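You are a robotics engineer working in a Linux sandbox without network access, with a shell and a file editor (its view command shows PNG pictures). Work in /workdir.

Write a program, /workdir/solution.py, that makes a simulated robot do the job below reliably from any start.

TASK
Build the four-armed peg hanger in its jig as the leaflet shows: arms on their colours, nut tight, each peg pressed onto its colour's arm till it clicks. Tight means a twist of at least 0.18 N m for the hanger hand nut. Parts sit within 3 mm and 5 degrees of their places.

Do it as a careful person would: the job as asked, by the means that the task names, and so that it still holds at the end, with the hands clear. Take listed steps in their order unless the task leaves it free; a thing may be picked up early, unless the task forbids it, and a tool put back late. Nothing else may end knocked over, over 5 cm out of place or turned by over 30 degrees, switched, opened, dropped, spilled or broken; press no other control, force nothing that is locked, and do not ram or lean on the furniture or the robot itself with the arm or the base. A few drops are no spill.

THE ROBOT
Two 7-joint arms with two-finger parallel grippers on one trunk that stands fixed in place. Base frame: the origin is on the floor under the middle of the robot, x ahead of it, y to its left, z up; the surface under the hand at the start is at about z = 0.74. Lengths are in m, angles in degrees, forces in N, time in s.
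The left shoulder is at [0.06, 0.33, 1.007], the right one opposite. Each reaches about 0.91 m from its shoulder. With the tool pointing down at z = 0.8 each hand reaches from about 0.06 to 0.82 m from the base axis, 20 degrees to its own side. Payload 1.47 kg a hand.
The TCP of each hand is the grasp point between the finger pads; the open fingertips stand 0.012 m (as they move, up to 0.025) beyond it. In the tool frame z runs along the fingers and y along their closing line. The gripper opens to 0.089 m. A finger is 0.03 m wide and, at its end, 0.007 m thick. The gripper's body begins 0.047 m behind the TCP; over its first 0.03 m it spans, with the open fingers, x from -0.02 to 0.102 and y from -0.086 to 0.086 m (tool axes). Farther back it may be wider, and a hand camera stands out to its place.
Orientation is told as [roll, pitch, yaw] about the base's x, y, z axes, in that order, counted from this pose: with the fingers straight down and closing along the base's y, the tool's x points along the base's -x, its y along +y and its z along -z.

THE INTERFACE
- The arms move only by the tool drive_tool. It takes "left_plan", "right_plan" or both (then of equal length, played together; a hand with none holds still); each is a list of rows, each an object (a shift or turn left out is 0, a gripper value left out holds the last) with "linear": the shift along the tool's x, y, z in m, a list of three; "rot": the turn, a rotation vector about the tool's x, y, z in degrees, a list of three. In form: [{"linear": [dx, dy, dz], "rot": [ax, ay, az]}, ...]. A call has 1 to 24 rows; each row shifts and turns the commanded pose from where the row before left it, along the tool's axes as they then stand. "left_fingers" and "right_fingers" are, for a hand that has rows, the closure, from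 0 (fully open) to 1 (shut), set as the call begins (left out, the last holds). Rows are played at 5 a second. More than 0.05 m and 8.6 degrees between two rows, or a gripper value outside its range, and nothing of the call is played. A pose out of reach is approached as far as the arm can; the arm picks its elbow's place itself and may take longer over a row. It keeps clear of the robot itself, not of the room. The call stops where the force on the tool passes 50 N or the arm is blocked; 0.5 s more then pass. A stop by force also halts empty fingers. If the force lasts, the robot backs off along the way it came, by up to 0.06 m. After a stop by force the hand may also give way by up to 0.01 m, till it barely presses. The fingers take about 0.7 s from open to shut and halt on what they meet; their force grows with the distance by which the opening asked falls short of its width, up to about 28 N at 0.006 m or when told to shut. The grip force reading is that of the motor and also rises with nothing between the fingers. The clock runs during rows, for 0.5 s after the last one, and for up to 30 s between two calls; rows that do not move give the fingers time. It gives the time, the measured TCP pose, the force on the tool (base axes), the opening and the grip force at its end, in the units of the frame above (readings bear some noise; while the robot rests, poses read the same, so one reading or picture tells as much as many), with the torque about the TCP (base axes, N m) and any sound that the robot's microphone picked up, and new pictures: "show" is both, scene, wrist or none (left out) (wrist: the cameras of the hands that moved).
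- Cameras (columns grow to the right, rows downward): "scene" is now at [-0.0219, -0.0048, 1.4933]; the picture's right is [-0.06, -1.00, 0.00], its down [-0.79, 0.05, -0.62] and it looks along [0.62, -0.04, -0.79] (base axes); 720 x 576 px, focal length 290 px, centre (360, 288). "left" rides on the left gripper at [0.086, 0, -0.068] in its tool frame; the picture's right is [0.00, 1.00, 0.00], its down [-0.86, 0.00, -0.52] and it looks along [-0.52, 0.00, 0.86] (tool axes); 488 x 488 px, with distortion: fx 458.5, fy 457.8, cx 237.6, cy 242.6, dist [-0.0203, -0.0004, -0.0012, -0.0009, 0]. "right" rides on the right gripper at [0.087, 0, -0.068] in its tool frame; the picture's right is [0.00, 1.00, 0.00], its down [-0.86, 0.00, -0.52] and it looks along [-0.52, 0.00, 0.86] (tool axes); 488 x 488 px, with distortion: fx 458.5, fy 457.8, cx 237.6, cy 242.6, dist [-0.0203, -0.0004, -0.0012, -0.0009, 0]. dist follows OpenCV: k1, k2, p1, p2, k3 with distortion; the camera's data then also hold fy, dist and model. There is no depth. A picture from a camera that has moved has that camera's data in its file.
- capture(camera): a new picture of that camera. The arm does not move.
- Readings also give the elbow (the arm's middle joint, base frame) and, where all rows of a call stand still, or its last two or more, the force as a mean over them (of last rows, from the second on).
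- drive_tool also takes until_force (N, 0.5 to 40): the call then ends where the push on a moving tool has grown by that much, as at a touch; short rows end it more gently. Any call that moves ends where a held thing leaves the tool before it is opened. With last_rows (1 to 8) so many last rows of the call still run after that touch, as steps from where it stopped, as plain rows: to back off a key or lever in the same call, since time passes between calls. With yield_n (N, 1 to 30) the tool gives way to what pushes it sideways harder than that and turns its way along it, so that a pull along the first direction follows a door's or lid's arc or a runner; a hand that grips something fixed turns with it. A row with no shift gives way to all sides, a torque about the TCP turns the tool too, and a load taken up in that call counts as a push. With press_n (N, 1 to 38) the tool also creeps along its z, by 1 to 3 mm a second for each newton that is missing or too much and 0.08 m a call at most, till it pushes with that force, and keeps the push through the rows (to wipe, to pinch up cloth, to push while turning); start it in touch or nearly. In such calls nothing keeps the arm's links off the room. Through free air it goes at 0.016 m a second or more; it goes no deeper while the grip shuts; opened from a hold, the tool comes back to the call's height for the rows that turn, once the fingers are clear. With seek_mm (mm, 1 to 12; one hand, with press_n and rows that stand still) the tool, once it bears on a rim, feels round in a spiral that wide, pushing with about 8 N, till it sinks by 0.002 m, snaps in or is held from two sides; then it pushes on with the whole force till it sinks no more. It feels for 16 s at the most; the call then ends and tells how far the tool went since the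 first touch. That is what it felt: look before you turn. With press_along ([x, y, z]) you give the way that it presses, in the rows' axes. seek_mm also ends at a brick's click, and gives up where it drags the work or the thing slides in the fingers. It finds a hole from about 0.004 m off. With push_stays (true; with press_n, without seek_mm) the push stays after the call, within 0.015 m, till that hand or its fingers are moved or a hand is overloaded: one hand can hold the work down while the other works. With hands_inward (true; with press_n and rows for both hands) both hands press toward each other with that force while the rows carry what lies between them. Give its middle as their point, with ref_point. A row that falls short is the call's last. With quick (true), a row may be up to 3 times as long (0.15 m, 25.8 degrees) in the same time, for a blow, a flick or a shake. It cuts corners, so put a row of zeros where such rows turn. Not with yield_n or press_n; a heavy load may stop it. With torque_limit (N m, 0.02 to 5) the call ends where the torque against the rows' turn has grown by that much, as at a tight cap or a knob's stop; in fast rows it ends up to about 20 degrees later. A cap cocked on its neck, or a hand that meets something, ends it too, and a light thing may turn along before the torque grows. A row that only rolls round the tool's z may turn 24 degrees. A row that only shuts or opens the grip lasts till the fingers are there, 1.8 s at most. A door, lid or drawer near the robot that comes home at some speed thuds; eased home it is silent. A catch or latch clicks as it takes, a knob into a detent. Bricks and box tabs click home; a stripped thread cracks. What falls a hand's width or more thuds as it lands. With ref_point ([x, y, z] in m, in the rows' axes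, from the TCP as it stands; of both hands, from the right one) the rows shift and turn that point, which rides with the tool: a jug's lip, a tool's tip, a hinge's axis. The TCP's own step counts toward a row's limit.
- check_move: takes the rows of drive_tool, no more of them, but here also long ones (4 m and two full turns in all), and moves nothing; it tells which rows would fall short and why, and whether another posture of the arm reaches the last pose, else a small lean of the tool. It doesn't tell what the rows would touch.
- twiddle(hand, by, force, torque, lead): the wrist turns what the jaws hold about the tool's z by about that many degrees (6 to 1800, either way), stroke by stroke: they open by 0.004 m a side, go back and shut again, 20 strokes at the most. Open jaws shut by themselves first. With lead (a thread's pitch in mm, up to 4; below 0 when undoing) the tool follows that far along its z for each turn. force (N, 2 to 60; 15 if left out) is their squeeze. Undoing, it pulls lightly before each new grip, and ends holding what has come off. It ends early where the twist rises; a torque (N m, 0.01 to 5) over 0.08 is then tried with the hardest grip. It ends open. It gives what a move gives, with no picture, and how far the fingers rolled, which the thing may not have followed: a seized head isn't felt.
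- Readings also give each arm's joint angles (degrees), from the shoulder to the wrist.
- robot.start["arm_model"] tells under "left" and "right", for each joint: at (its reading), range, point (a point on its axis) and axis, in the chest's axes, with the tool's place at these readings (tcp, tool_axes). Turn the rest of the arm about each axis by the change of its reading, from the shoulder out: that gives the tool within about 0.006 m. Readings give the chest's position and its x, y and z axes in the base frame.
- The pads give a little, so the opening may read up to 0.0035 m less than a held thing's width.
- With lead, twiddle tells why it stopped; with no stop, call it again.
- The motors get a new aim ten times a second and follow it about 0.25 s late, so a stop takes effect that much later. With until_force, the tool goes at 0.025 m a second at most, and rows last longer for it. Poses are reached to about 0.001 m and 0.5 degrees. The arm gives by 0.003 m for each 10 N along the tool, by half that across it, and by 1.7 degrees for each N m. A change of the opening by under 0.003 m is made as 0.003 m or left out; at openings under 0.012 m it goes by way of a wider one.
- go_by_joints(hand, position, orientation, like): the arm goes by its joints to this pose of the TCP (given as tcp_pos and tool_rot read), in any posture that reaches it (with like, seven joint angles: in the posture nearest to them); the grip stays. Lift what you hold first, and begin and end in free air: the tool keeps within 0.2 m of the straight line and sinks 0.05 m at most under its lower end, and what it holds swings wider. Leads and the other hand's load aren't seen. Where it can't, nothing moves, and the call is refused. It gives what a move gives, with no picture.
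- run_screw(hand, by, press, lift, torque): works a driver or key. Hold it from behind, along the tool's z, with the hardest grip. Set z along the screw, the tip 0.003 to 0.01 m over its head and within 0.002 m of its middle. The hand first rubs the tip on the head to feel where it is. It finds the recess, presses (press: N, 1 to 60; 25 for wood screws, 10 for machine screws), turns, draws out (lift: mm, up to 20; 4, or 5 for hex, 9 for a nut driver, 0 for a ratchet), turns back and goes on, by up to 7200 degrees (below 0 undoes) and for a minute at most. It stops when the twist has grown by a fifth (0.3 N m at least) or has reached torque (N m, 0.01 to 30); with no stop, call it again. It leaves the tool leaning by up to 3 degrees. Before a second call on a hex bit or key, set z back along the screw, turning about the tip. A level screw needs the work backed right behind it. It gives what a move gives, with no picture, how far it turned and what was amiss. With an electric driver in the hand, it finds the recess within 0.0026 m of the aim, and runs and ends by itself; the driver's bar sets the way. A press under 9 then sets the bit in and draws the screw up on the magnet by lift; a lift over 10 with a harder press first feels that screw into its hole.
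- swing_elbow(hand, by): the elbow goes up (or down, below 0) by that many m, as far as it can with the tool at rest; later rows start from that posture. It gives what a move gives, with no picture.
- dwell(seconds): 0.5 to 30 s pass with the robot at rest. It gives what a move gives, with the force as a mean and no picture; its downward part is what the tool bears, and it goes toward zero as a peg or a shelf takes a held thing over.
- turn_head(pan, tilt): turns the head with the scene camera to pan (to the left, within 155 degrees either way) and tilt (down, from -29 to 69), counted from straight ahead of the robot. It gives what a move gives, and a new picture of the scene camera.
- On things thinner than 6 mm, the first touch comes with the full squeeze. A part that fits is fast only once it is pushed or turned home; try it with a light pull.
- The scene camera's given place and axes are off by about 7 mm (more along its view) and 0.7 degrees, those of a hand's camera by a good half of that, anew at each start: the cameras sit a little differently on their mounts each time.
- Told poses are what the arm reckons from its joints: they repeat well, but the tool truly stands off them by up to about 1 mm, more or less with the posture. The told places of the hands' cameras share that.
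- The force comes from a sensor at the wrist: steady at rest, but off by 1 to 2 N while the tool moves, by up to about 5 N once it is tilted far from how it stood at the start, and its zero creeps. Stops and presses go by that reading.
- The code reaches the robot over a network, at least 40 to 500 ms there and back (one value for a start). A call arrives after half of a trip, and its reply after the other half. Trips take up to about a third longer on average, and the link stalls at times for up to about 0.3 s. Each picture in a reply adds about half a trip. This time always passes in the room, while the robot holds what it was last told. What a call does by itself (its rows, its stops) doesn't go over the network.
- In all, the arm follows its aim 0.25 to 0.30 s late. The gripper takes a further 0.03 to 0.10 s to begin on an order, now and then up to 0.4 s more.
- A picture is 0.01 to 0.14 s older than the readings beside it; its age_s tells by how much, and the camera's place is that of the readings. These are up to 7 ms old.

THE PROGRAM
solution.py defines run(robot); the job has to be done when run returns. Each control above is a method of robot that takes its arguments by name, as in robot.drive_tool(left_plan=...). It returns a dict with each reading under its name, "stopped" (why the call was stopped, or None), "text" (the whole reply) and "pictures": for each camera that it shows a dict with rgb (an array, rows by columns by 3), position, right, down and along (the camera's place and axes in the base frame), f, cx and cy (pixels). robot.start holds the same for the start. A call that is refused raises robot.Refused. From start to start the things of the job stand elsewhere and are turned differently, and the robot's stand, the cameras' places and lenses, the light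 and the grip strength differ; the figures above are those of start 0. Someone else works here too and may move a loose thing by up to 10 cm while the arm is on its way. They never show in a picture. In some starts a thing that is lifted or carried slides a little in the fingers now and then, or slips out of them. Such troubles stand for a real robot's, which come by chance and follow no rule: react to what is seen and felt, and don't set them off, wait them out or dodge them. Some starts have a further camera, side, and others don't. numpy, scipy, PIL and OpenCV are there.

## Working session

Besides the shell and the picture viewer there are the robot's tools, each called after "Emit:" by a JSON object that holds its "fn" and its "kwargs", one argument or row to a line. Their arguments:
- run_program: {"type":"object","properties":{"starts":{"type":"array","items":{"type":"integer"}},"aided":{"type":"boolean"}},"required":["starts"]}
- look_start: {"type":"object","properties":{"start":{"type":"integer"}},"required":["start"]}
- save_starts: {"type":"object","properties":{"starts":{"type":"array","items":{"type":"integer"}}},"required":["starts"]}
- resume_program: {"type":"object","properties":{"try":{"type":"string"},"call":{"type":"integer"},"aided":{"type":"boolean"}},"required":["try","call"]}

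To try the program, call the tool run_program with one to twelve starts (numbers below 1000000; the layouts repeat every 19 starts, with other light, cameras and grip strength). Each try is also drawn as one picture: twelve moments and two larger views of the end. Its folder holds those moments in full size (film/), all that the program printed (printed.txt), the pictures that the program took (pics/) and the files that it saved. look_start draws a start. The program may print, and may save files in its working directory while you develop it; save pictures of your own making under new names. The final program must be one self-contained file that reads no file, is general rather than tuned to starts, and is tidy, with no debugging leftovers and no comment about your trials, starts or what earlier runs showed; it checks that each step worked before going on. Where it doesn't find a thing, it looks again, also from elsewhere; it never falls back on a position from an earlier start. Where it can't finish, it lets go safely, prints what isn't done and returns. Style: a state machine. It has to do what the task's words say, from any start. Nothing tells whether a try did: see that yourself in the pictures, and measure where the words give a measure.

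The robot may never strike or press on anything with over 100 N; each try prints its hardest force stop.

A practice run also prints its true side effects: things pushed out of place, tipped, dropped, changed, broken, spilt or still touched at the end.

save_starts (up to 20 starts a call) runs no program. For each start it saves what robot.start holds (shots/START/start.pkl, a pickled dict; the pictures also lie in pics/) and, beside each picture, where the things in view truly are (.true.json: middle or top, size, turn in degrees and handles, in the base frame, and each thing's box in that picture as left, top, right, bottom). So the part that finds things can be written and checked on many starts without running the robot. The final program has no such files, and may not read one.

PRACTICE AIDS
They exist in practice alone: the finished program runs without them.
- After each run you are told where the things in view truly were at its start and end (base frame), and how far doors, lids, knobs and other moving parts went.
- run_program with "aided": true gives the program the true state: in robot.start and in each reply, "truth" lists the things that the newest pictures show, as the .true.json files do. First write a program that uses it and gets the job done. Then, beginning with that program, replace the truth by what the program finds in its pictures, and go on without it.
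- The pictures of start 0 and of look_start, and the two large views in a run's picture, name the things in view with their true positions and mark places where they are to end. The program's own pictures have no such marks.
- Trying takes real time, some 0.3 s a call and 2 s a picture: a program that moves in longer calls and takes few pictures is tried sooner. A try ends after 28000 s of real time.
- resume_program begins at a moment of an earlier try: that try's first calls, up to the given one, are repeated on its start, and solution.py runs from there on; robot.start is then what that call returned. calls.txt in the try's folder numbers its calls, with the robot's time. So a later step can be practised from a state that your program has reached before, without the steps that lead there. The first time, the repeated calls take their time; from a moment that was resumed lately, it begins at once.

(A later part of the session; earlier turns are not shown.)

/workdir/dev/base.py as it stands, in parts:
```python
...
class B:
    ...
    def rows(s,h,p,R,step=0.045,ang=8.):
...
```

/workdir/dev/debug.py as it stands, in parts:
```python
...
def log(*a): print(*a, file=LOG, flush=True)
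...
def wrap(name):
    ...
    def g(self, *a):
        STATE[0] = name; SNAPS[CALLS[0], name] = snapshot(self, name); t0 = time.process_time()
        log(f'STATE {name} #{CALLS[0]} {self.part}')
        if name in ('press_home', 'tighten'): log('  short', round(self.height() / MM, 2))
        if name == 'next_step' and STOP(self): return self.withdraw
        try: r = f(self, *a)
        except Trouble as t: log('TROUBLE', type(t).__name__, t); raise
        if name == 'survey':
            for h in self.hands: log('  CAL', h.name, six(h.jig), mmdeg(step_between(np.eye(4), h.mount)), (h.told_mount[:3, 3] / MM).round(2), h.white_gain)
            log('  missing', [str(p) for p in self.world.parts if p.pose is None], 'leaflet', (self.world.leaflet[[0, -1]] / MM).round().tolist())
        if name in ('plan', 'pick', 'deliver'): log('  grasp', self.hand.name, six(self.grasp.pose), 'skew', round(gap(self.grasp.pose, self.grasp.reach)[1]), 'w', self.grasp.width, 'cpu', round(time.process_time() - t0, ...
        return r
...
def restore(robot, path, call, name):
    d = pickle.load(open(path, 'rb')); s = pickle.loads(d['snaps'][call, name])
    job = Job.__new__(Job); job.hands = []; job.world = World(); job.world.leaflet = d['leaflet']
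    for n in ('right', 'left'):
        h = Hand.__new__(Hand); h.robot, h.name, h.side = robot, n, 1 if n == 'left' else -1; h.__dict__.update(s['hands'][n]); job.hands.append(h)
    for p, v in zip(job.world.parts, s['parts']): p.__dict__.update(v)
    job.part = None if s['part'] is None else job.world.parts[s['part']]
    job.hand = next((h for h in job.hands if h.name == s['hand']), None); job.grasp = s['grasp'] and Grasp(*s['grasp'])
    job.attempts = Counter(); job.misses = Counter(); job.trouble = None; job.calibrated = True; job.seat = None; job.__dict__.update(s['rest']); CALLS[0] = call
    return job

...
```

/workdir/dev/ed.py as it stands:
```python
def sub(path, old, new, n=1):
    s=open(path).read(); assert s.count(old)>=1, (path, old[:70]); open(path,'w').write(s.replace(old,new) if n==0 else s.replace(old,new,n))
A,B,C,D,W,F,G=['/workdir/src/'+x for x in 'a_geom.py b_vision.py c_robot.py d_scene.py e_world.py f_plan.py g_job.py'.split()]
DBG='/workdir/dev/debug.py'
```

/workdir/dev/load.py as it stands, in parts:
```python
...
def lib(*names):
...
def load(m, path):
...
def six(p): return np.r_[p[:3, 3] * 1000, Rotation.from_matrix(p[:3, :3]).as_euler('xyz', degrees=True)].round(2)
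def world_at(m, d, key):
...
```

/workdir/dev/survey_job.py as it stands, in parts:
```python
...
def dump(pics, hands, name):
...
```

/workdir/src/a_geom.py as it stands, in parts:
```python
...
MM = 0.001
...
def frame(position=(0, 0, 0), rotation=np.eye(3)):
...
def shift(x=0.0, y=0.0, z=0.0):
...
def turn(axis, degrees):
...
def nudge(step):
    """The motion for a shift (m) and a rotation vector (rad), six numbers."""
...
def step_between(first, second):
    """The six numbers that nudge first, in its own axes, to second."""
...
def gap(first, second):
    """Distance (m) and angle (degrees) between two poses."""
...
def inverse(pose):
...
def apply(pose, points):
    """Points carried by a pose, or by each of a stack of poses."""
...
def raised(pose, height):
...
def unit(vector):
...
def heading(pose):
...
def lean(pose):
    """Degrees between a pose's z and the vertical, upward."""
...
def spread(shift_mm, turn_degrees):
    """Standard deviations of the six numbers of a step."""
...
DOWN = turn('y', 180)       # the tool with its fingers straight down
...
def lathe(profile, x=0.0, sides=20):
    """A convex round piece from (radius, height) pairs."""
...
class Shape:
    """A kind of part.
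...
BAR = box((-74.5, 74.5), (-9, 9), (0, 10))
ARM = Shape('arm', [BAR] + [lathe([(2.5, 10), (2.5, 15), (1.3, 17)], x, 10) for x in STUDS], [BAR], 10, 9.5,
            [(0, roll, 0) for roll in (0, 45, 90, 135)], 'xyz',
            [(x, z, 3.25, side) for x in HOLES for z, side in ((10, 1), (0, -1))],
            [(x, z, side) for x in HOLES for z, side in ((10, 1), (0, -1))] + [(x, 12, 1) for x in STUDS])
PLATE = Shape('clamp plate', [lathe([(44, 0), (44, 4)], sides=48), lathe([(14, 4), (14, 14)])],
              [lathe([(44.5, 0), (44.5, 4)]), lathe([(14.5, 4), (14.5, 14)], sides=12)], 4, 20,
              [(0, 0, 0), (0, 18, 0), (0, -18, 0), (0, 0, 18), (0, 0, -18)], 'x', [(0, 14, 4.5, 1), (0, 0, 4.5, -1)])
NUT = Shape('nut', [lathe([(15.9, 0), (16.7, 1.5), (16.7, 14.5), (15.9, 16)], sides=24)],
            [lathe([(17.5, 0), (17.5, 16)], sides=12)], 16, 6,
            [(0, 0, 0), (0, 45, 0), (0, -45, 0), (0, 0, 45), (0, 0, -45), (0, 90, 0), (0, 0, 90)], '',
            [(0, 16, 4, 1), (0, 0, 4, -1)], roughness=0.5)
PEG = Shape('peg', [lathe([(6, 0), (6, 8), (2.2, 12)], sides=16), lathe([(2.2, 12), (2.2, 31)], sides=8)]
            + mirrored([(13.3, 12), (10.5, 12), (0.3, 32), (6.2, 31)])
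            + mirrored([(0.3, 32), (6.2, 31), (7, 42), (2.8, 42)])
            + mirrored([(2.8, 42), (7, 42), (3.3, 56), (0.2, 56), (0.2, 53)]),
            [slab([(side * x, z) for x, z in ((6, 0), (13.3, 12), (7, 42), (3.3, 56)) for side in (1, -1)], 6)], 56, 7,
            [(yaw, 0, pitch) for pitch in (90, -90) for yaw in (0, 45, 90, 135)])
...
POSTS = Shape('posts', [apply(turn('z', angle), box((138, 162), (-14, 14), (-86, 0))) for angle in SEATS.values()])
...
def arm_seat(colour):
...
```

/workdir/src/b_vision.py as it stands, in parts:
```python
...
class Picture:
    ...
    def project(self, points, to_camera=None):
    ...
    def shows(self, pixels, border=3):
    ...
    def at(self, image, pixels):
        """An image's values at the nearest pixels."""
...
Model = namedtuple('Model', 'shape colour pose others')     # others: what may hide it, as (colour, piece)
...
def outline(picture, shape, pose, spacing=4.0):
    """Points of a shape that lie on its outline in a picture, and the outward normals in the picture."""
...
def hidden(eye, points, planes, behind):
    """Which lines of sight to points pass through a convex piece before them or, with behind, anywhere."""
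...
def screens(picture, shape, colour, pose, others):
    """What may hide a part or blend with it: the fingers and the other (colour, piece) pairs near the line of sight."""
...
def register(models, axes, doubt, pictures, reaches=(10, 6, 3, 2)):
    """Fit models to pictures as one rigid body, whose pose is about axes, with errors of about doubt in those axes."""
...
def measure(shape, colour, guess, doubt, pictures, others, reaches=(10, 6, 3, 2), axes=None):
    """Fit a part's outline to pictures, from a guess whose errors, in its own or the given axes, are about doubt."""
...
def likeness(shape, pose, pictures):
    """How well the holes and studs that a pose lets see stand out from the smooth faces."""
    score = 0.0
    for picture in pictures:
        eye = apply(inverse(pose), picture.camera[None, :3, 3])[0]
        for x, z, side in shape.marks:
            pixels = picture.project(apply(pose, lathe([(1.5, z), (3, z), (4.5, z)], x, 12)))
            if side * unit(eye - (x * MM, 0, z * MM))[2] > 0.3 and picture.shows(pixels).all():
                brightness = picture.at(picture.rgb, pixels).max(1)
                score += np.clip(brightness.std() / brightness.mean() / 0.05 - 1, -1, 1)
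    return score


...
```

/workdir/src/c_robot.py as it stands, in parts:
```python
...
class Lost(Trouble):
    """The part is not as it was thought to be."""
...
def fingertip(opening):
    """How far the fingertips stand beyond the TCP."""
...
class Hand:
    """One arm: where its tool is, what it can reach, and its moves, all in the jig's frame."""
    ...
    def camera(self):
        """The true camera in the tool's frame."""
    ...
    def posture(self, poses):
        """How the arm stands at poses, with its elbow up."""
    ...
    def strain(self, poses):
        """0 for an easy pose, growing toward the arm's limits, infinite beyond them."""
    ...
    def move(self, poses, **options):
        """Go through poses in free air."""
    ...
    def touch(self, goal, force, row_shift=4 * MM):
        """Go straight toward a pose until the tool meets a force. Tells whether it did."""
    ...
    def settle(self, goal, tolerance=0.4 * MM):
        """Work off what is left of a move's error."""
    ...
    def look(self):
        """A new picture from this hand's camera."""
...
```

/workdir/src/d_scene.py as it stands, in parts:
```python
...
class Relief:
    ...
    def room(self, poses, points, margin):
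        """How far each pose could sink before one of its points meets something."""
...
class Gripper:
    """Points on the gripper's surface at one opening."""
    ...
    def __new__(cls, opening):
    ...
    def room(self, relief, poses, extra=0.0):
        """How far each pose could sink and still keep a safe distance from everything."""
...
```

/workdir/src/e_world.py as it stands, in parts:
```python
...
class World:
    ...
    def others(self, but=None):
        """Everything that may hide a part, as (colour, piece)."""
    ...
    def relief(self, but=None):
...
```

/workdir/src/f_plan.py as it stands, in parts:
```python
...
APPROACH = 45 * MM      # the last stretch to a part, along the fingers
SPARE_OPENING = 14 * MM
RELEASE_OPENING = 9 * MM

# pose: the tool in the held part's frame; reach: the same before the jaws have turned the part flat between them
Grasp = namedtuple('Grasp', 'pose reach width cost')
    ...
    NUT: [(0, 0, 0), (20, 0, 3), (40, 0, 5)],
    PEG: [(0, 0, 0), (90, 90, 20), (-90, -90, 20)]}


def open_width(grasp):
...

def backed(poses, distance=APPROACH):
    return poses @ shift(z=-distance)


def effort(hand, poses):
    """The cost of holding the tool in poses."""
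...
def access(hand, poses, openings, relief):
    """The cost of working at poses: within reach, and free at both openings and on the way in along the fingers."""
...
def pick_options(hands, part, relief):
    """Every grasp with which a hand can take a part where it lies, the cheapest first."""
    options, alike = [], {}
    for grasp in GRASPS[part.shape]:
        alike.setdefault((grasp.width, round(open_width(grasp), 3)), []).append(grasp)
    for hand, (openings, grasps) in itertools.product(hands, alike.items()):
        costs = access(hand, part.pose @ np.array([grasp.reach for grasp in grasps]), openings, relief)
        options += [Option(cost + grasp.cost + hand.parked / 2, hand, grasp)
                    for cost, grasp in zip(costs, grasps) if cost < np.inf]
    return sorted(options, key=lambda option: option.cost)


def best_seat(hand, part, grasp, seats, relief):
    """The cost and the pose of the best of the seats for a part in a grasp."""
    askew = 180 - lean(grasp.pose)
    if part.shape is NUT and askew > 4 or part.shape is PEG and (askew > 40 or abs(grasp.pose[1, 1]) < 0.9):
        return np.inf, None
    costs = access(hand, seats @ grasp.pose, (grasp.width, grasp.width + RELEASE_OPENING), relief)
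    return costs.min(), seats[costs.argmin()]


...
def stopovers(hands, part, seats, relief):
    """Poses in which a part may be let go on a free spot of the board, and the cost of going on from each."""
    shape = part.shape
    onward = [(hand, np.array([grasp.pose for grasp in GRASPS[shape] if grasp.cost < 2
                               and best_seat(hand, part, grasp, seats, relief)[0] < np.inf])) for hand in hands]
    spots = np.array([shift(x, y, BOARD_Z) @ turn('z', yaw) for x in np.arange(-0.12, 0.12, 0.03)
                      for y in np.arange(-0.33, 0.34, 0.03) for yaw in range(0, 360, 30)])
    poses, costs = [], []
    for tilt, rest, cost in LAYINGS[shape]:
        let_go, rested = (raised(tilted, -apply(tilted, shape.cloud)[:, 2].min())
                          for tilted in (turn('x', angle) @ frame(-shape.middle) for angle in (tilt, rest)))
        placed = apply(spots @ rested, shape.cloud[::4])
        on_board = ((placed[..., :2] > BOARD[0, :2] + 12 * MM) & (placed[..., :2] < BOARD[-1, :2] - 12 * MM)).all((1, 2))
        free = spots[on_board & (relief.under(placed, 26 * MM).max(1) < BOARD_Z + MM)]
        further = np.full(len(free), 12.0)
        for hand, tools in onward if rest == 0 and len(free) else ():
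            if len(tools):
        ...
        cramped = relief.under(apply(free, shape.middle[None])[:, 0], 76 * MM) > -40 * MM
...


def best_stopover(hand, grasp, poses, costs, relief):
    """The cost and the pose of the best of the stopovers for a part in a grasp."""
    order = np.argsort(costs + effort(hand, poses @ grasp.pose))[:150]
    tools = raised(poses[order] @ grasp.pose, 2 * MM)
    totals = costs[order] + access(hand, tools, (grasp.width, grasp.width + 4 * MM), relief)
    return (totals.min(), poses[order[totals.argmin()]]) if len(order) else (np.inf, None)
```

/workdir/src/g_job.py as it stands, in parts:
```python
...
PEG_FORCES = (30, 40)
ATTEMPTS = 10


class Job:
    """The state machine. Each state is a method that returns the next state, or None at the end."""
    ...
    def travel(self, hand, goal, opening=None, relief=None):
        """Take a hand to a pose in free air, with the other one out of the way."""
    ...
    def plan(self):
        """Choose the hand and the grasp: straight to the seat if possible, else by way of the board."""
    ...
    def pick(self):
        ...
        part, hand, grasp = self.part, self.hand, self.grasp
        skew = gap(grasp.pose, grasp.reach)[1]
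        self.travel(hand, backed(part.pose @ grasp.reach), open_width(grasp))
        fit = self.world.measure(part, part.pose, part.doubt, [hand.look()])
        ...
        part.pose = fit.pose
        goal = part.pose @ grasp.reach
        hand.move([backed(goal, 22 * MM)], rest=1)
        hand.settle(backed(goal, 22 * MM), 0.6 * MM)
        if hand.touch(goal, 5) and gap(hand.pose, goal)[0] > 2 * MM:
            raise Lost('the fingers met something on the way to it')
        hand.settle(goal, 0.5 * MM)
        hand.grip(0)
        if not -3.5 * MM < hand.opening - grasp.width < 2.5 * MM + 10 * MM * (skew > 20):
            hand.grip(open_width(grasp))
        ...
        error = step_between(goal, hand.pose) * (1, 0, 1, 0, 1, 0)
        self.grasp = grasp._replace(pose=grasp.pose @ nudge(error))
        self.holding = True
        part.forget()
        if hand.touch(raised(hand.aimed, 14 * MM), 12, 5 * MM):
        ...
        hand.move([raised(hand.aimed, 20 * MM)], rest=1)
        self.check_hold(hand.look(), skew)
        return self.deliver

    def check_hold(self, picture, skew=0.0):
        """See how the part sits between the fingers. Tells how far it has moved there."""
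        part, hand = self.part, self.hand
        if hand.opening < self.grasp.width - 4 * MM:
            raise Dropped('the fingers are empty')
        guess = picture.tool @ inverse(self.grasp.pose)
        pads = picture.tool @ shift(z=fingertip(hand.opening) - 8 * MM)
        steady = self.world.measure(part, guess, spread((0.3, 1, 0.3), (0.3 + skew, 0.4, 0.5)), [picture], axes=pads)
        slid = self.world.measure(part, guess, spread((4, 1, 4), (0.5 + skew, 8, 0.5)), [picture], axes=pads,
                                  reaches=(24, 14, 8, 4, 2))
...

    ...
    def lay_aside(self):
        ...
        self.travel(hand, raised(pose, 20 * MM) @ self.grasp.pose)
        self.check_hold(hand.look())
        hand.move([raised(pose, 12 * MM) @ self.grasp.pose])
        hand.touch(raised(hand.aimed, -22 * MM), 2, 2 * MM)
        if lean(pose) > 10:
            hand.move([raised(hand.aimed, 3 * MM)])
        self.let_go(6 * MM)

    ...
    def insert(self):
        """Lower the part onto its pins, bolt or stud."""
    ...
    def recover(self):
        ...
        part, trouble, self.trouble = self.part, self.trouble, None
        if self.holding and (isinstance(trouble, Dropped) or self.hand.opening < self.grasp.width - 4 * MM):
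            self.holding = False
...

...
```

```bash
cd /workdir && python3 - <<'E'
import sys; sys.path.insert(0,'dev')
from ed import *
sub(B,'''            pixels = picture.project(apply(pose, lathe([(1.5, z), (3, z), (4.5, z)], x, 12)))
            if side * unit(eye - (x * MM, 0, z * MM))[2] > 0.3 and picture.shows(pixels).all():
                brightness = picture.at(picture.rgb, pixels).max(1)
                score += np.clip(brightness.std() / brightness.mean() / 0.05 - 1, -1, 1)
''','''            patch = lathe([(radius, z) for radius in (1, 2, 3, 4)], x, 12)
            pixels = picture.project(apply(pose, patch))
            if side * unit(eye - (x * MM, 0, z * MM))[2] > 0.3 and picture.shows(pixels).all():
                brightness = picture.at(picture.rgb, pixels).max(1) + 1
                uneven = brightness - patch @ np.linalg.lstsq(patch + (0, 0, MM), brightness, rcond=None)[0]
                score += np.clip(uneven.std() / brightness.mean() / 0.035 - 1, -1, 1)
''')
E
cat > dev/t7.py <<'E'
import sys; sys.path.insert(0,'dev')
from load import *
m=lib(); MM=1e-3
STUD=m.Shape('stud',[m.lathe([(2.5,0),(2.5,5),(1.3,7)],sides=16)])
def find(pic,arm,others,shifts=np.arange(-8,8.1,0.25)*MM):
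    lg=np.log(pic.rgb.max(2)+8); gx=cv2.Sobel(lg,cv2.CV_32F,1,0)/8; gy=cv2.Sobel(lg,cv2.CV_32F,0,1)/8; G=np.dstack([gx,gy])
    tot=np.zeros((len(shifts),5)); cnt=0; per=[]
    for x in m.STUDS:
        pose=arm@m.shift(x*MM,0,0.01); pts,nr=m.outline(pic,STUD,pose,1.5)
        if not len(pts): continue
        off=np.stack(np.meshgrid(shifts,np.arange(-2,3)*0.3*MM,[0.],indexing='ij'),-1).reshape(-1,1,3)
        placed=m.apply(pose,(pts+off).reshape(-1,3)); px=pic.project(placed); ok=pic.shows(px)
        for planes,_ in m.screens(pic,STUD,'x',pose,others): ok&=~m.hidden(pic.camera[:3,3],placed,planes,False)
        g=cv2.remap(G,px.reshape(len(off),-1,2).astype(np.float32),None,cv2.INTER_LINEAR); ok=ok.reshape(len(off),-1)
        al=abs((g*nr).sum(-1)); ac=abs((g*nr[:,::-1]*(1,-1)).sum(-1))
        sc=(al-ac)/(np.hypot(al,ac)+0.01)
        if ok.mean()>0.6:
            t=(sc*ok).sum(1).reshape(-1,5); tot+=t; cnt+=len(pts); per.append(shifts[t.max(1).argmax()]*1e3)
    if not cnt: return None
    p=tot.max(1)/cnt; b=p.argmax(); second=p[abs(shifts-shifts[b])>2*MM].max()
    return shifts[b]*1e3,p[b],second,per
for run in sys.argv[1:]:
  hands,pics,d=load(m,f'runs/{run}/dump.pkl'); print(run)
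  keys=sorted(d['snaps']); ims=[]; labs=[]
  for k in keys:
    if k[1]!='insert': continue
    w,s=world_at(m,d,k); part=w.parts[s['part']]
    if part.shape is not m.PEG: continue
    i=max(j for j,p in enumerate(d['pics']) if p['call']<=k[0]); pic=pics[i]
    held=pic.tool@m.inverse(s['grasp'][0]); blinds=[(part.colour,m.apply(held,b)) for b in m.PEG.blocks]
    arm=w.arms[part.colour]; seats=s['rest']['seats']; seat=s['rest']['seat']
    stud=m.frame(seats[0][:3,3],m.arm_seat(part.colour)[:3,:3])
    oth=lambda p: w.others(p)+blinds
    posts=[m.Model(m.POSTS,'wood',np.eye(4),[(c,p) for c,p in oth(None) if not any(p is q for q in m.POSTS.pieces)])]
    plate=[m.Model(m.PLATE,'white',m.shift(z=0.01),[(None,p) for c,p in oth(w.plate)])]
    out=f'{k[0]} {part.colour[:2]} {s["hand"][0]} r{np.linalg.norm(stud[:2,3])*1e3:.0f} cam{m.step_between(stud,pic.camera)[0]*1e3:4.0f} '
    f=m.register(posts+plate,stud,m.spread((4,4,0.3),(0.1,0.1,0.3)),[pic],(20,10,5,2)); st=m.step_between(stud,f.pose)*1e3
    out+=f'| jig {f.support:.2f} {f.count:3d} ({st[0]:4.1f},{st[1]:4.1f}) '
    fa=m.measure(m.ARM,part.colour,arm.pose,m.spread((0.05,4,0.1),(0.1,0.1,3)),[pic],oth(arm),(24,12,6,3,2))
    sa=m.step_between(stud,fa.pose@m.inverse(arm.pose)@stud)*1e3
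    out+=f'| arm {fa.support:.2f} {fa.count:3d} ({sa[0]:4.1f},{sa[1]:4.1f})'
    r=find(pic,fa.pose,oth(arm))
    out+=' | studs '+('none'+' '*22 if r is None else f'{r[0]:5.2f} {r[1]:.2f}/{r[2]:.2f} {str(np.round(r[3],1)):12s}')
    nk=[q for q in keys if q[0]>k[0] and q[1] in('next_step','recover','give_up')][0]
    if nk[1]=='next_step':
        s2=pickle.loads(d['snaps'][nk])
        h=s2['hands'][s['hand']]; H=m.Hand.__new__(m.Hand); H.__dict__.update(h); H.name=s['hand']
        p=H.pose@m.shift(z=m.APPROACH)@m.inverse(s['grasp'][0]); e=m.step_between(stud,p)*1e3; out+=f' | snap ({e[0]:.1f},{e[1]:.1f})'
    print(out)
E
python3 dev/t7.py 009_start21 009_start33 009_start20 009_start37
```

```text
009_start21
261 pi r r154 cam  86 | jig 0.77 141 (-0.3,-0.4) | arm 0.61  20 (-0.0, 0.7) | studs none                       | snap (-0.9,1.4)
283 pi r r114 cam  99 | jig 0.72 104 ( 0.4, 0.2) | arm 0.90  38 ( 0.0, 1.8) | studs none                       | snap (0.6,1.5)
304 pi l r74 cam  93 | jig 0.44  53 (-0.4,-0.1) | arm 0.95  55 ( 0.0, 1.1) | studs none                       | snap (0.1,1.0)
325 ye l r154 cam  93 | jig 0.74 137 (-0.2, 0.0) | arm 0.52  17 (-0.0,-2.5) | studs none                       | snap (0.7,-0.2)
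347 ye l r114 cam  93 | jig 0.80 124 (-0.1,-0.1) | arm 0.52  22 (-0.0,-1.4) | studs none                       | snap (0.7,-1.5)
370 ye l r74 cam 118 | jig 0.79  74 ( 1.4, 1.1) | arm 1.00  22 ( 0.0,-0.0) | studs none                       | snap (-0.2,-0.3)
391 bl l r154 cam -91 | jig 0.46  25 ( 0.4, 0.3) | arm 0.99 132 (-0.0,-3.2) | studs  0.75 0.29/0.04 [0.8 0.8]    | snap (0.9,-3.7)
414 bl l r114 cam-108 | jig 0.29  17 (-0.8, 0.3) | arm 0.99 131 (-0.0,-2.0) | studs -1.25 0.35/0.09 [-1.  -1.2]  | snap (0.4,-1.5)
438 bl r r74 cam -84 | jig 0.98 110 (-1.2, 0.1) | arm 1.00  47 ( 0.0,-1.5) | studs -1.75 0.42/0.09 [-1.8]       | snap (0.4,-1.8)
462 gr r r154 cam -85 | jig 0.50  27 (-0.0,-0.3) | arm 1.00 123 (-0.0,-1.5) | studs  0.25 0.38/0.35 [ 0.2 -2.5]  | snap (0.3,-2.0)
486 gr r r114 cam-100 | jig 0.34  15 ( 0.1,-0.4) | arm 1.00 126 (-0.0,-1.3) | studs -1.75 0.55/0.37 [-2.  -1.8]  | snap (-0.8,-1.1)
508 gr r r74 cam-111 | jig 0.52  50 (-1.7,-0.7) | arm 1.00  63 (-0.0,-1.2) | studs -2.25 0.51/0.45 [-2.3]       | snap (-0.2,-1.4)
009_start33
298 pi r r153 cam  87 | jig 0.72 131 (-0.5,-0.0) | arm 1.00  36 ( 0.0,-0.3) | studs none                       | snap (0.0,-0.6)
320 pi r r113 cam  87 | jig 0.61  91 (-0.4, 0.1) | arm 1.00  55 ( 0.0, 0.4) | studs none                       | snap (0.1,0.1)
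343 pi r r73 cam -85 | jig 0.99 127 (-0.8, 0.7) | arm 1.00  44 ( 0.0, 0.9) | studs none                       | snap (0.1,0.9)
369 ye l r155 cam-109 | jig 0.31  20 ( 0.7,-0.6) | arm 0.97  64 (-0.0,-3.1) | studs  0.50 0.65/0.26 [0.8 0.5]    | snap (-1.0,-3.6)
393 ye l r115 cam  83 | jig 0.72  95 (-0.3,-0.4) | arm 0.93  40 (-0.0,-1.8) | studs none                       | snap (-1.9,-2.1)
415 ye l r75 cam  82 | jig 0.68  51 ( 0.6,-0.4) | arm 1.00  89 ( 0.0,-1.2) | studs none                       | snap (-0.3,-1.1)
435 bl l r153 cam -82 | jig 0.12   7 ( 0.1,-0.5) | arm 0.98 120 (-0.0,-3.3) | studs  1.50 0.29/0.10 [1.5 1. ]    | snap (1.4,-3.4)
452 bl l r113 cam -83 | jig 0.64  34 ( 0.3,-0.4) | arm 1.00 117 (-0.0,-1.7) | studs  0.50 0.24/0.13 [ 1.  -0.2]  | snap (-0.0,-1.3)
474 bl r r73 cam -86 | jig 0.94 120 ( 1.0,-0.4) | arm 1.00  45 ( 0.0,-0.2) | studs  0.75 0.24/0.12 [0.8]        | snap (-0.6,-0.8)
496 gr r r153 cam -87 | jig 0.34  20 (-0.3, 0.4) | arm 1.00 129 (-0.0,-3.4) | studs  0.50 0.52/0.15 [0.5]        | snap (-0.3,-3.6)
520 gr r r113 cam -86 | jig 0.45  29 (-1.3,-0.3) | arm 1.00 118 ( 0.0,-2.6) | studs -0.75 0.41/0.27 [-0.8]       | snap (-4.1,-0.7)
543 gr r r73 cam-112 | jig 0.64  68 (-2.2,-0.7) | arm 1.00  60 ( 0.0,-1.0) | studs -2.25 0.47/0.35 [-2.3]       | snap (-0.1,-0.6)
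009_start20
339 pi r r153 cam  84 | jig 0.78 142 (-0.5,-0.0) | arm 0.62  21 (-0.0, 0.8) | studs none                       | snap (1.4,0.2)
361 pi r r113 cam  84 | jig 0.80 115 (-0.3, 0.1) | arm 0.94  31 (-0.0, 0.6) | studs none                       | snap (0.5,1.6)
385 pi r r73 cam -84 | jig 1.00 117 (-0.2,-0.3) | arm 1.00  44 ( 0.0, 0.2) | studs none                       | snap (-0.3,0.2)
413 ye l r154 cam  95 | jig 0.78 144 (-0.8,-0.1) | arm 1.00  38 (-0.0, 0.5) | studs  2.00 0.31/0.20 [2.]         | snap (-0.7,0.7)
435 ye l r114 cam  95 | jig 0.85 131 (-0.6,-0.1) | arm 0.77  34 (-0.0,-0.4) | studs none                       | snap (-0.4,-0.7)
458 ye l r74 cam 121 | jig 0.77  77 (-0.2,-0.2) | arm 0.00   0 ( 0.0, 0.0) | studs none                       | snap (-0.1,-0.0)
480 bl l r153 cam -95 | jig 0.37  20 ( 0.4, 0.2) | arm 0.99 139 (-0.0,-3.2) | studs  1.50 0.41/0.11 [1.2 1.5]    | snap (-10.4,-4.1)
499 bl l r113 cam -94 | jig 0.78  67 (-0.5, 0.1) | arm 1.00 111 (-0.0,-2.7) | studs -0.25 0.41/0.14 [-0.2]      
510 bl l r113 cam -98 | jig 0.08   8 (-0.0, 0.1) | arm 0.51  50 (-0.0,-0.7) | studs -7.25 0.12/0.11 [-7.2]      
524 bl l r113 cam -96 | jig 0.03   3 ( 0.6, 0.7) | arm 0.49  50 (-0.0, 0.9) | studs -6.75 0.07/0.07 [-6.8]       | snap (-7.3,-0.2)
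550 bl r r73 cam -84 | jig 0.98 125 ( 5.0,-0.4) | arm 0.91  39 (-0.0,-0.8) | studs none                      
559 bl r r73 cam -84 | jig 0.96 129 ( 5.4,-0.6) | arm 0.88  35 ( 0.0,-2.6) | studs none                      
569 bl r r73 cam -83 | jig 0.95 127 ( 5.9,-0.9) | arm 0.86  36 ( 0.0,-3.0) | studs none                      
607 bl r r73 cam -84 | jig 0.95 127 ( 6.0,-1.0) | arm 0.86  36 (-0.0,-2.8) | studs none                      
615 bl r r73 cam -84 | jig 0.96 129 ( 6.0,-1.2) | arm 0.86  36 (-0.0,-3.4) | studs none                      
627 bl r r73 cam -85 | jig 0.96 130 ( 6.3,-1.2) | arm 0.83  35 (-0.0,-2.1) | studs none                      
636 bl r r73 cam -86 | jig 0.96 129 ( 5.8,-1.3) | arm 0.85  35 ( 0.0,-3.6) | studs none                      
646 bl r r73 cam -85 | jig 0.96 129 ( 6.1,-1.3) | arm 0.83  35 (-0.0,-3.2) | studs none                      
658 bl r r73 cam -86 | jig 0.96 129 ( 6.2,-1.5) | arm 0.85  35 (-0.0,-3.3) | studs none                      
009_start37
353 pi r r153 cam-124 | jig 0.55  38 ( 0.3, 0.2) | arm 0.99 123 (-0.0, 1.8) | studs  0.00 0.39/0.24 [0.5 0. ]    | snap (0.7,2.6)
379 pi r r113 cam-110 | jig 0.69  51 (-0.4, 0.5) | arm 1.00 123 (-0.0, 2.1) | studs  1.75 0.43/0.21 [1.8 1.2]   
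392 pi r r113 cam-110 | jig 0.65  47 (-1.2, 0.5) | arm 1.00 124 (-0.0, 1.8) | studs  1.25 0.38/0.19 [1.2 0. ]    | snap (0.8,1.5)
414 pi r r73 cam-109 | jig 0.98 128 (-0.2,-0.1) | arm 1.00  47 ( 0.0,-0.6) | studs  1.75 0.31/0.25 [1.8]       
426 pi r r73 cam-109 | jig 0.99 129 (-0.6, 0.2) | arm 1.00  47 ( 0.0, 0.4) | studs  1.75 0.32/0.23 [1.8]       
438 pi r r73 cam-109 | jig 0.99 128 (-0.8, 0.7) | arm 1.00  48 ( 0.0, 0.6) | studs  0.00 0.31/0.23 [0.]         | snap (0.8,0.8)
479 ye l r155 cam-114 | jig 0.26  14 ( 2.6, 1.0) | arm 0.82   9 (-0.0, 3.8) | studs  0.25 0.57/0.35 [0.2 0.5]   
492 ye l r155 cam-115 | jig 0.19  10 ( 0.4, 1.0) | arm 0.80   8 (-0.0, 4.5) | studs  0.50 0.51/0.32 [0.5 0.2]   
505 ye l r155 cam-113 | jig 0.16   9 (-0.6, 1.0) | arm 0.61  69 (-0.0, 5.0) | studs  1.50 0.56/0.39 [1.5 0.8]   
545 ye l r155 cam-113 | jig 0.17   9 (-0.7, 1.0) | arm 0.20   2 (-0.0,-0.2) | studs -0.50 0.16/0.09 [-0.5 -2. ] 
555 ye l r155 cam-113 | jig 0.22  12 ( 2.2, 0.9) | arm 0.54  60 ( 0.0, 4.1) | studs  1.75 0.50/0.34 [2. 1.]     
567 ye l r155 cam-113 | jig 0.24  13 ( 2.0, 0.9) | arm 0.30   3 (-0.0, 3.6) | studs  2.00 0.56/0.36 [2.3 1.5]   
576 ye l r155 cam-113 | jig 0.26  15 ( 2.4, 0.7) | arm 0.20   2 (-0.0, 3.2) | studs  2.50 0.52/0.34 [2.5 2.3]   
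588 ye l r155 cam-114 | jig 0.32  18 ( 2.9, 0.8) | arm 0.22   2 (-0.0, 2.7) | studs  2.25 0.50/0.35 [2.3 1.2]   
599 ye l r155 cam-113 | jig 0.32  18 ( 2.9, 0.6) | arm 0.10   1 (-0.0, 2.8) | studs  2.25 0.56/0.35 [2.3 2. ]   
```

```bash
cd /workdir && python3 - <<'E'
import sys; sys.path.insert(0,'dev')
from ed import *
# --- grasps
s=open(F).read()
a=s.index("# pose: the tool in the held"); b=s.index("def backed(")
s=s[:a]+'''# pose is the tool in the held part's frame; askew tells that the jaws hold it by two edges, not by two faces
Grasp = namedtuple('Grasp', 'pose width cost askew')
Option = namedtuple('Option', 'cost hand grasp')


def grasps_at(axes, centre, depth, width, cost, pitches, askew=False):
    """Grasps from the z side of axes, closing along their y, with the fingertips depth (mm) beyond centre (mm)."""
    found = []
    for flip, pitch in itertools.product((0, 180), pitches):
        tool = turn('y', pitch) @ turn('z', flip) @ DOWN @ shift(z=depth(abs(np.radians(pitch))) * MM - fingertip(width * MM))
        found.append(Grasp(shift(*np.multiply(centre, MM)) @ axes @ tool, width * MM, cost + (pitch / 35) ** 2, askew))
    return found


def above(height):
    """The depth that keeps the fingertips' corners no more than height (mm) under the centre, whatever the pitch."""
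    return lambda pitch: (height - 15 * np.sin(pitch)) / np.cos(pitch)


def arm_grasps():
    """Grasps from all round an arm. Those from its sides keep between the studs."""
    found = []
    for roll in range(-180, 180, 10):
        axes, skew = turn('x', roll), abs((roll + 45) % 90 - 45)
        width, across = np.ptp(BAR @ axes[:3, 1]) / MM, abs(axes[1, 1]) > 0.8
        places = [(x, (x / 35) ** 2) for x in (0, -15, 15, -30, 30, -45, 45, -58, 58)] if across else \\
            [(-36, 1), (-50, 2), (5.5, 2), (45.5, 3)]
        depths = [(3.2, 0)] if roll % 180 == 0 else [(5, 0), (1, 1), (-2, 3)] if skew == 0 else [(5, 0), (3, 1)]
        for (x, cost), (depth, extra) in itertools.product(places, depths):
            found += grasps_at(axes, (x, 0, 5), above(depth), width, cost + extra + 2 * (skew > 0),
                               (0, 14, -14, 26, -26), skew > 0)
    return found


def round_grasps(centre, depths, width, pitches):
    return [grasp for yaw in range(0, 180, 15) for depth, cost in depths
            for grasp in grasps_at(turn('z', yaw), centre, depth, width, cost, pitches)]


GRASPS = {
    ARM: arm_grasps(),
    PLATE: round_grasps((0, 0, 9), [(above(3.4), 0)], 28, (0, 12, -12)),
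    NUT: round_grasps((0, 0, 8), [(above(5), 0), (above(1), 1)], 31, (0, 15, -15, 30, -30))
    + round_grasps((0, 0, 8), [(lambda pitch: 4, 1), (lambda pitch: 0, 2), (lambda pitch: -2, 4)], 31,
                   (30, -30, 45, -45, 60, -60, 75, -75)),
    PEG: grasps_at(np.eye(4), (0, 0, 42), lambda pitch: 11, 12, 0, (0, 12, -12, 24, -24, 36, -36, 48, -48))
    + grasps_at(turn('z', 90), (0, 0, 42), above(4.5), 14, 4, (42, -42, 54, -54))}

# How a part may be let go on the board: its tilt about x then, the tilt at which it comes to rest, and the cost.
LAYINGS = {
    ARM: [(0, 0, 0)] + [(side * tilt, side * rest, cost) for side in (1, -1) for tilt, rest, cost in (
        (22, 0, 1), (40, 0, 2), (50, 0, 4), (90, 90, 15), (102, 90, 16), (111, 90, 19), (137, 137, 30))],
    PLATE: [(0, 0, 0), (20, 0, 3)],
    NUT: [(0, 0, 0), (20, 0, 3), (40, 0, 5)],
    PEG: [(0, 0, 0), (90, 90, 20), (-90, -90, 20)]}


def rolled(grasp, opening):
    """An askew grasp on an arm, after the jaws have rolled the arm as far as their opening shows."""
    for roll in sorted(range(-60, 61), key=abs):
        pose = frame(ARM.middle) @ turn('x', roll) @ frame(-ARM.middle) @ grasp.pose
        if np.ptp(BAR @ pose[:3, 1]) < opening + 0.6 * MM:
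            return grasp._replace(pose=pose, width=opening)
    return grasp


def open_width(grasp):
    """The opening with which a part is approached."""
    return grasp.width + (ASKEW_OPENING if grasp.askew else SPARE_OPENING)


'''+s[b:]
s=s.replace("SPARE_OPENING = 14 * MM\nRELEASE_OPENING = 9 * MM\n","SPARE_OPENING, ASKEW_OPENING, RELEASE_OPENING = 14 * MM, 10 * MM, 9 * MM     # more than a part's width\n")
s=s.replace("np.array([grasp.reach for grasp in grasps])","np.array([grasp.pose for grasp in grasps])")
s=s.replace("alike.setdefault((grasp.width, round(open_width(grasp), 3)), [])","alike.setdefault((round(grasp.width, 3), round(open_width(grasp), 3)), [])")
s=s.replace('''    askew = 180 - lean(grasp.pose)
    if part.shape is NUT and askew > 4 or part.shape is PEG and (askew > 40 or abs(grasp.pose[1, 1]) < 0.9):
''','''    tilt = 180 - lean(grasp.pose)
    if grasp.askew or part.shape is NUT and tilt > 4 or part.shape is PEG and (tilt > 40 or abs(grasp.pose[1, 1]) < 0.9):
''')
s=s.replace('''    order = np.argsort(costs + effort(hand, poses @ grasp.pose))[:150]
    tools = raised(poses[order] @ grasp.pose, 2 * MM)
    totals = costs[order] + access(hand, tools, (grasp.width, grasp.width + 4 * MM), relief)
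    return (totals.min(), poses[order[totals.argmin()]]) if len(order) else (np.inf, None)
''','''    ranks = costs + effort(hand, poses @ grasp.pose)
    order = np.argsort(ranks)[:np.isfinite(ranks).sum()]
    order = order[np.unique(np.geomspace(1, len(order), 150).astype(int)) - 1] if len(order) else order
    best = np.inf, None
    for drop, extra in DROPS:
        if len(order) and ranks.min() + extra < best[0]:
            places = raised(poses[order], drop)
            totals = costs[order] + extra + access(hand, places @ grasp.pose, (grasp.width, grasp.width + 4 * MM), relief)
            best = min(best, (totals.min(), places[totals.argmin()]), key=lambda each: each[0])
    return best
''')
s=s.replace('''    PEG: [(0, 0, 0), (90, 90, 20), (-90, -90, 20)]}
''','''    PEG: [(0, 0, 0), (90, 90, 20), (-90, -90, 20)]}
DROPS = [(2 * MM, 0), (6 * MM, 5), (15 * MM, 40)]       # from how high, where the gripper is in the way, and the cost
''')
s=s.replace("for grasp in GRASPS[shape] if grasp.cost < 2\n","for grasp in GRASPS[shape] if grasp.cost < 2\n")
open(F,'w').write(s)

sub(G,'''        skew = gap(grasp.pose, grasp.reach)[1]
        self.travel(hand, backed(part.pose @ grasp.reach), open_width(grasp))''','''        self.travel(hand, backed(part.pose @ grasp.pose), open_width(grasp))''')
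sub(G,"goal = part.pose @ grasp.reach","goal = part.pose @ grasp.pose")
sub(G,"if not -3.5 * MM < hand.opening - grasp.width < 2.5 * MM + 10 * MM * (skew > 20):","if not (8 * MM if grasp.askew else grasp.width - 3.5 * MM) < hand.opening < grasp.width + 2.5 * MM:")
sub(G,'''        self.grasp = grasp._replace(pose=grasp.pose @ nudge(error))
''','''        grasp = grasp._replace(pose=grasp.pose @ nudge(error))
        self.grasp = rolled(grasp, hand.opening) if grasp.askew else grasp
''')
sub(G,"self.check_hold(hand.look(), skew)","self.check_hold(hand.look())")
sub(G,"def check_hold(self, picture, skew=0.0):","def check_hold(self, picture):")
sub(G,"        guess = picture.tool @ inverse(self.grasp.pose)\n","        guess, roll = picture.tool @ inverse(self.grasp.pose), 10 if self.grasp.askew else 0.4\n")
sub(G,"(0.3 + skew, 0.4, 0.5)","(roll, 0.4, 0.5)")
sub(G,"(0.5 + skew, 8, 0.5)","(roll, 8, 0.5)")
sub(G,"if hand.opening < self.grasp.width - 4 * MM:","if hand.opening < EMPTY:")
sub(G,"self.hand.opening < self.grasp.width - 4 * MM","self.hand.opening < EMPTY")
sub(G,"ATTEMPTS = 10\n","EMPTY = 6 * MM      # shut fingers hold nothing under this opening\nATTEMPTS = 10\n")
sub(G,'''        hand.move([raised(pose, 12 * MM) @ self.grasp.pose])
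        hand.touch(raised(hand.aimed, -22 * MM), 2, 2 * MM)
        if lean(pose) > 10:
            hand.move([raised(hand.aimed, 3 * MM)])
''','''        hand.move([raised(pose, 8 * MM) @ self.grasp.pose])
        if hand.touch(raised(hand.aimed, -15 * MM), 2, 2 * MM) and lean(pose) > 10:
            hand.move([raised(hand.aimed, 2 * MM)])
''')
sub(DBG,"'skew', round(gap(self.grasp.pose, self.grasp.reach)[1]), 'w', self.grasp.width","'askew', self.grasp.askew, 'w', round(self.grasp.width, 4)")
sub(DBG,"job.grasp = s['grasp'] and Grasp(*s['grasp'])","g = s['grasp']; job.grasp = g and (Grasp(g[0], g[2], g[3], False) if np.ndim(g[1]) else Grasp(*g))")
E
cat > dev/t9.py <<'E'
import sys,time; sys.path.insert(0,'dev')
from load import *
m=lib(); MM=1e-3
print({k.name:len(v) for k,v in m.GRASPS.items()})
def mk(s):
    H=[]
    for n in ('right','left'):
        h=m.Hand.__new__(m.Hand); h.name,h.side=n,1 if n=='left' else -1; h.__dict__.update(s['hands'][n]); H.append(h)
    return H
def chain(run,key,fix=None):
    d=pickle.load(open(f'runs/{run}/dump.pkl','rb')); w,s=world_at(m,d,key); part=w.parts[s['part']]
    if fix is not None: part.pose=fix(part.pose)
    job=m.Job.__new__(m.Job); job.hands=mk(s); job.world=w; job.part=part; job.seats=s['rest']['seats']; print(run,part,six(part.pose))
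    for i in range(5):
        t=time.time()
        try: job.plan()
        except m.Trouble as e: print('  ',e); return
        g=job.grasp; tool=part.pose@g.pose
        print('  pick',job.hand.name,six(g.pose),g.askew,'tool',six(tool)[:3],'lean',round(180-m.lean(tool)),'spare',round(float(job.hand.posture(tool).spare),3),'cpu',round(time.time()-t,1))
        part.pose=None; relief=w.relief()
        c,seat=m.best_seat(job.hand,part,g,job.seats,relief)
        if c<np.inf: print('  seat',round(c,1)); return
        c,pose=m.best_stopover(job.hand,g,*m.stopovers(job.hands,part,job.seats,relief),relief)
        print('  lay',round(c,1),six(pose),'lean',round(180-m.lean(pose@g.pose)))
        roll=six(pose)[3]; rest=min(m.LAYINGS[part.shape],key=lambda l:abs(l[0]-roll))[1]
        mid=m.apply(pose,part.shape.middle[None])[0]; p=m.shift(*mid[:2],0)@m.turn('z',m.heading(pose))@m.turn('x',rest)@m.frame(-part.shape.middle)
        part.pose=m.raised(p,m.BOARD_Z-m.apply(p,part.shape.cloud)[:,2].min())
if __name__=='__main__':
    chain('009_start26',(196,'plan'),lambda p:p@m.ARM.look_alikes[1])
    chain('009_start29',(171,'plan'))
    chain('009_start28',(138,'plan'))
    chain('009_start22',(227,'plan'))
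    chain('009_start22',(77,'plan'))
E
python3 dev/t9.py
```

```text
{'arm': 4180, 'clamp plate': 72, 'nut': 816, 'peg': 26}
009_start26 green arm [ 174.01  -54.06  -85.79 -134.84    0.24  -90.29]
  pick right [ -6.2  -12.44 -16.54  30.75 -12.09 172.89] True tool [171.08 -47.93 -65.28] lean 20 spare 0.163 cpu 1.0
  lay 37.9 [  34.67 -180.    -68.01 -111.      0.     90.  ] lean 41
  pick right [-36.   -23.85   5.   -90.     0.     0.  ] False tool [  30.   -216.    -53.15] lean 0 spare 0.116 cpu 1.8
  lay 5.9 [  63.32 -241.92  -77.11  -50.      0.     60.  ] lean 40
  pick right [ -0.    0.   26.8 180.    0.  180. ] False tool [  60.  -240.   -59.2] lean 0 spare 0.141 cpu 0.1
  seat 0.0
009_start29 yellow arm [175.06  36.1  -86.96 134.46  -0.09  93.15]
   no grasp reaches it
009_start28 yellow arm [156.52  86.8  -89.25 -30.79  -4.24 -97.6 ]
  pick left [  51.2   -12.44   26.54  149.25  -12.09 -172.89] True tool [152.93  37.95 -56.38] lean 10 spare 0.062 cpu 1.0
  lay 1.3 [ 61.87 210.   -80.63 -22.     0.    90.  ] lean 16
  pick left [  0.   -0.   26.8 180.    0.   -0. ] False tool [ 60.  210.  -59.2] lean 0 spare 0.21 cpu 0.1
  seat 0.0
009_start22 orange nut [-154.27 -371.18  -89.55  -44.83   -3.61   83.99]
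  pick right [ -8.7  -15.07  25.41 180.   -45.    60.  ] False tool [-162.55 -380.85  -61.51] lean 25 spare 0.055 cpu 1.0
  lay 7.2 [  90. -330.  -80.    0.    0. -150.] lean 45
  pick right [ -0.     0.    27.61 180.     0.   180.  ] False tool [  90.   -330.    -58.39] lean 0 spare 0.183 cpu 0.1
  seat 0.0
009_start22 blue arm [ 155.65   57.29  -87.36  -31.01   -5.35 -101.6 ]
  pick left [  35.7   -11.44   24.81  149.25  -12.09 -172.89] True tool [151.93  24.35 -56.99] lean 9 spare 0.017 cpu 1.0
  lay 4.3 [ -91.62   30.94  -80.63  -22.      0.   -120.  ] lean 16
  pick left [ 58.    0.   26.8 180.    0.  180. ] False tool [-119.    -20.23  -59.2 ] lean 0 spare 0.219 cpu 0.2
  seat 0.0
```

```bash
cd /workdir && cat > dev/t10.py <<'E'
import sys,time; sys.path.insert(0,'dev')
from t9 import *
d=pickle.load(open(f'runs/009_start29/dump.pkl','rb')); w,s=world_at(m,d,(171,'plan')); part=w.parts[s['part']]; H=mk(s); rel=w.relief(part)
print('lowest',m.apply(part.pose,m.ARM.cloud)[:,2].min())
G=m.GRASPS[m.ARM]; P=part.pose@np.array([g.pose for g in G]); rows=[]
for h in H:
    e=m.effort(h,P)+h.strain(m.backed(P))/4
    for i in np.flatnonzero(e<np.inf):
        gr=m.Gripper(m.open_width(G[i]))
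        r=[rel.room(P[i],gr.fingers,2*MM)[0],rel.room(P[i],gr.knuckles,6*MM)[0],rel.room(P[i],gr.body,10*MM)[0]]
        rows.append((min(r[0]-1.5*MM,r[1]-4*MM,r[2]-6*MM),h.name,six(G[i].pose),np.array(r)*1e3,e[i],round(180-m.lean(P[i])),h.posture(P[i]).spare))
rows.sort(key=lambda r:-r[0]); print(len(rows))
for r in rows[:16]: print(r[1],r[2],r[3],round(r[4],1),r[5],round(float(r[6]),3))
E
python3 dev/t10.py
```

```text
{'arm': 4180, 'clamp plate': 72, 'nut': 816, 'peg': 26}
lowest -0.10050245351171719
486
right [-58.    10.99 -14.04 -30.    -0.   180.  ] [ 0.94 23.87 46.98] 1.8 16 0.007
right [-58.    10.99 -14.04  30.    -0.     0.  ] [ 0.94 23.87 46.98] 1.8 16 0.007
left [ -8.8   12.44 -16.54 -30.75  12.09 172.89] [ 0.82 22.85 12.29] 1.9 21 0.008
right [  -6.2    12.44  -16.54  -30.75  -12.09 -172.89] [ 0.79 22.8  42.57] 2.0 21 0.006
right [ -21.2    12.44  -16.54  -30.75  -12.09 -172.89] [ 0.77 22.77 42.55] 1.6 21 0.011
right [ -36.2    12.44  -16.54  -30.75  -12.09 -172.89] [ 0.75 22.75 33.26] 1.3 21 0.016
right [-36.2   12.44 -16.54  30.75  12.09   7.11] [ 0.75 22.75 29.92] 1.3 21 0.016
right [  17.3    13.02  -17.54  -32.72  -22.31 -166.29] [ 0.63 20.06 25.89] 2.5 30 0.007
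right [ 17.3   13.02 -17.54  32.72  22.31  13.71] [ 0.63 20.06 13.2 ] 2.5 30 0.007
right [   2.3    13.02  -17.54  -32.72  -22.31 -166.29] [ 0.61 20.03 25.86] 2.1 30 0.011
right [  2.3   13.02 -17.54  32.72  22.31  13.71] [ 0.61 20.03 14.01] 2.1 30 0.011
right [ -12.7    13.02  -17.54  -32.72  -22.31 -166.29] [ 0.58 20.01 25.84] 1.8 30 0.015
right [-12.7   13.02 -17.54  32.72  22.31  13.71] [ 0.58 20.01 13.98] 1.8 30 0.015
left [-32.3   13.02 -17.54 -32.72  22.31 166.29] [ 0.56 20.04 10.02] 2.1 30 0.011
right [ -27.7    13.02  -17.54  -32.72  -22.31 -166.29] [ 0.56 19.98  7.91] 1.6 30 0.019
right [ -51.2    12.44  -16.54  -30.75  -12.09 -172.89] [ 0.72 22.73  4.98] 1.0 21 0.02
```

```bash
cd /workdir && python3 - <<'E'
import sys; sys.path.insert(0,'dev')
from ed import *
sub(F,"else [(5, 0), (3, 1)]","else [(5, 0), (3, 1), (1.5, 3)]")
sub(G,'''        if hand.touch(goal, 5) and gap(hand.pose, goal)[0] > 2 * MM:
            raise Lost('the fingers met something on the way to it')
        hand.settle(goal, 0.5 * MM)
''','''        if not hand.touch(goal, 5):
            hand.settle(goal, 0.5 * MM)
        elif gap(hand.pose, goal)[0] > 2.5 * MM:
            raise Lost('the fingers met something on the way to it')
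''')
E
python3 dev/t9.py | head -16; grep -n "fingers met" -B8 runs/009_start37/log.txt | grep -v "^.*pic " | cut -c1-220
```

```text
{'arm': 6060, 'clamp plate': 72, 'nut': 816, 'peg': 26}
009_start26 green arm [ 174.01  -54.06  -85.79 -134.84    0.24  -90.29]
  pick right [ -6.2  -12.44 -16.54  30.75 -12.09 172.89] True tool [171.08 -47.93 -65.28] lean 20 spare 0.163 cpu 1.4
  lay 37.9 [  34.67 -180.    -68.01 -111.      0.     90.  ] lean 41
  pick right [-36.   -23.85   5.   -90.     0.     0.  ] False tool [  30.   -216.    -53.15] lean 0 spare 0.116 cpu 1.9
  lay 5.9 [  63.32 -241.92  -77.11  -50.      0.     60.  ] lean 40
  pick right [ -0.    0.   26.8 180.    0.  180. ] False tool [  60.  -240.   -59.2] lean 0 spare 0.141 cpu 0.2
  seat 0.0
009_start29 yellow arm [175.06  36.1  -86.96 134.46  -0.09  93.15]
  pick right [ -21.58   13.19  -17.84  -30.75  -12.09 -172.89] True tool [172.76  14.33 -65.08] lean 21 spare 0.012 cpu 0.9
  lay 37.9 [  27.67 -184.04  -68.01  111.      0.    150.  ] lean 41
  pick right [-36.    23.85   5.   -90.     0.   180.  ] False tool [  61.18 -198.    -53.15] lean 0 spare 0.104 cpu 2.0
  lay 5.8 [  28.08 -183.32  -77.11   50.      0.    150.  ] lean 40
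  pick right [ -6.15  -0.    29.69 180.   -14.    -0.  ] False tool [  35.33 -183.08  -56.31] lean 14 spare 0.079 cpu 0.2
  seat 0.3
009_start28 yellow arm [156.52  86.8  -89.25 -30.79  -4.24 -97.6 ]
241-  grasp left [ 64.15   0.    29.69 180.   -14.   180.  ] skew 12 w 0.018000000000000002 cpu 0.6
242-STATE pick #162 yellow arm
243-    #163 t306.3 l 16 fingers=0.61 [0.6984, 0.135, 0.8281] F [-0.1, -0.1, -0.2] T [0.01, -0.03, 0.0] w 0.0348 0.0 
245-   measure yellow arm pics [46] sup 1.00 n 148 pose [ 108.97  182.78  -85.99    4.79    0.55 -166.15] step [ 0.75 -0.59 -0.92 -6.34  0.8  -0.05]
246-    #165 t308.2 l 2  [0.7036, 0.1305, 0.803] F [-0.2, 0.0, -0.1] T [0.0, -0.03, 0.01] w 0.0348 0.2 
247-    #166 t309.4 l 2  [0.7033, 0.1306, 0.8026] F [-0.4, -0.3, -0.4] T [0.05, -0.08, 0.01] w 0.0348 0.1 
248-    #167 t311.8 l 6 l_force=5 [0.7075, 0.1338, 0.7843] F [-0.4, -0.1, 0.5] T [0.03, -0.01, 0.02] w 0.0348 0.0 stopped in row 6 (left hand): TOUCH
249:TROUBLE Lost the fingers met something on the way to it
```

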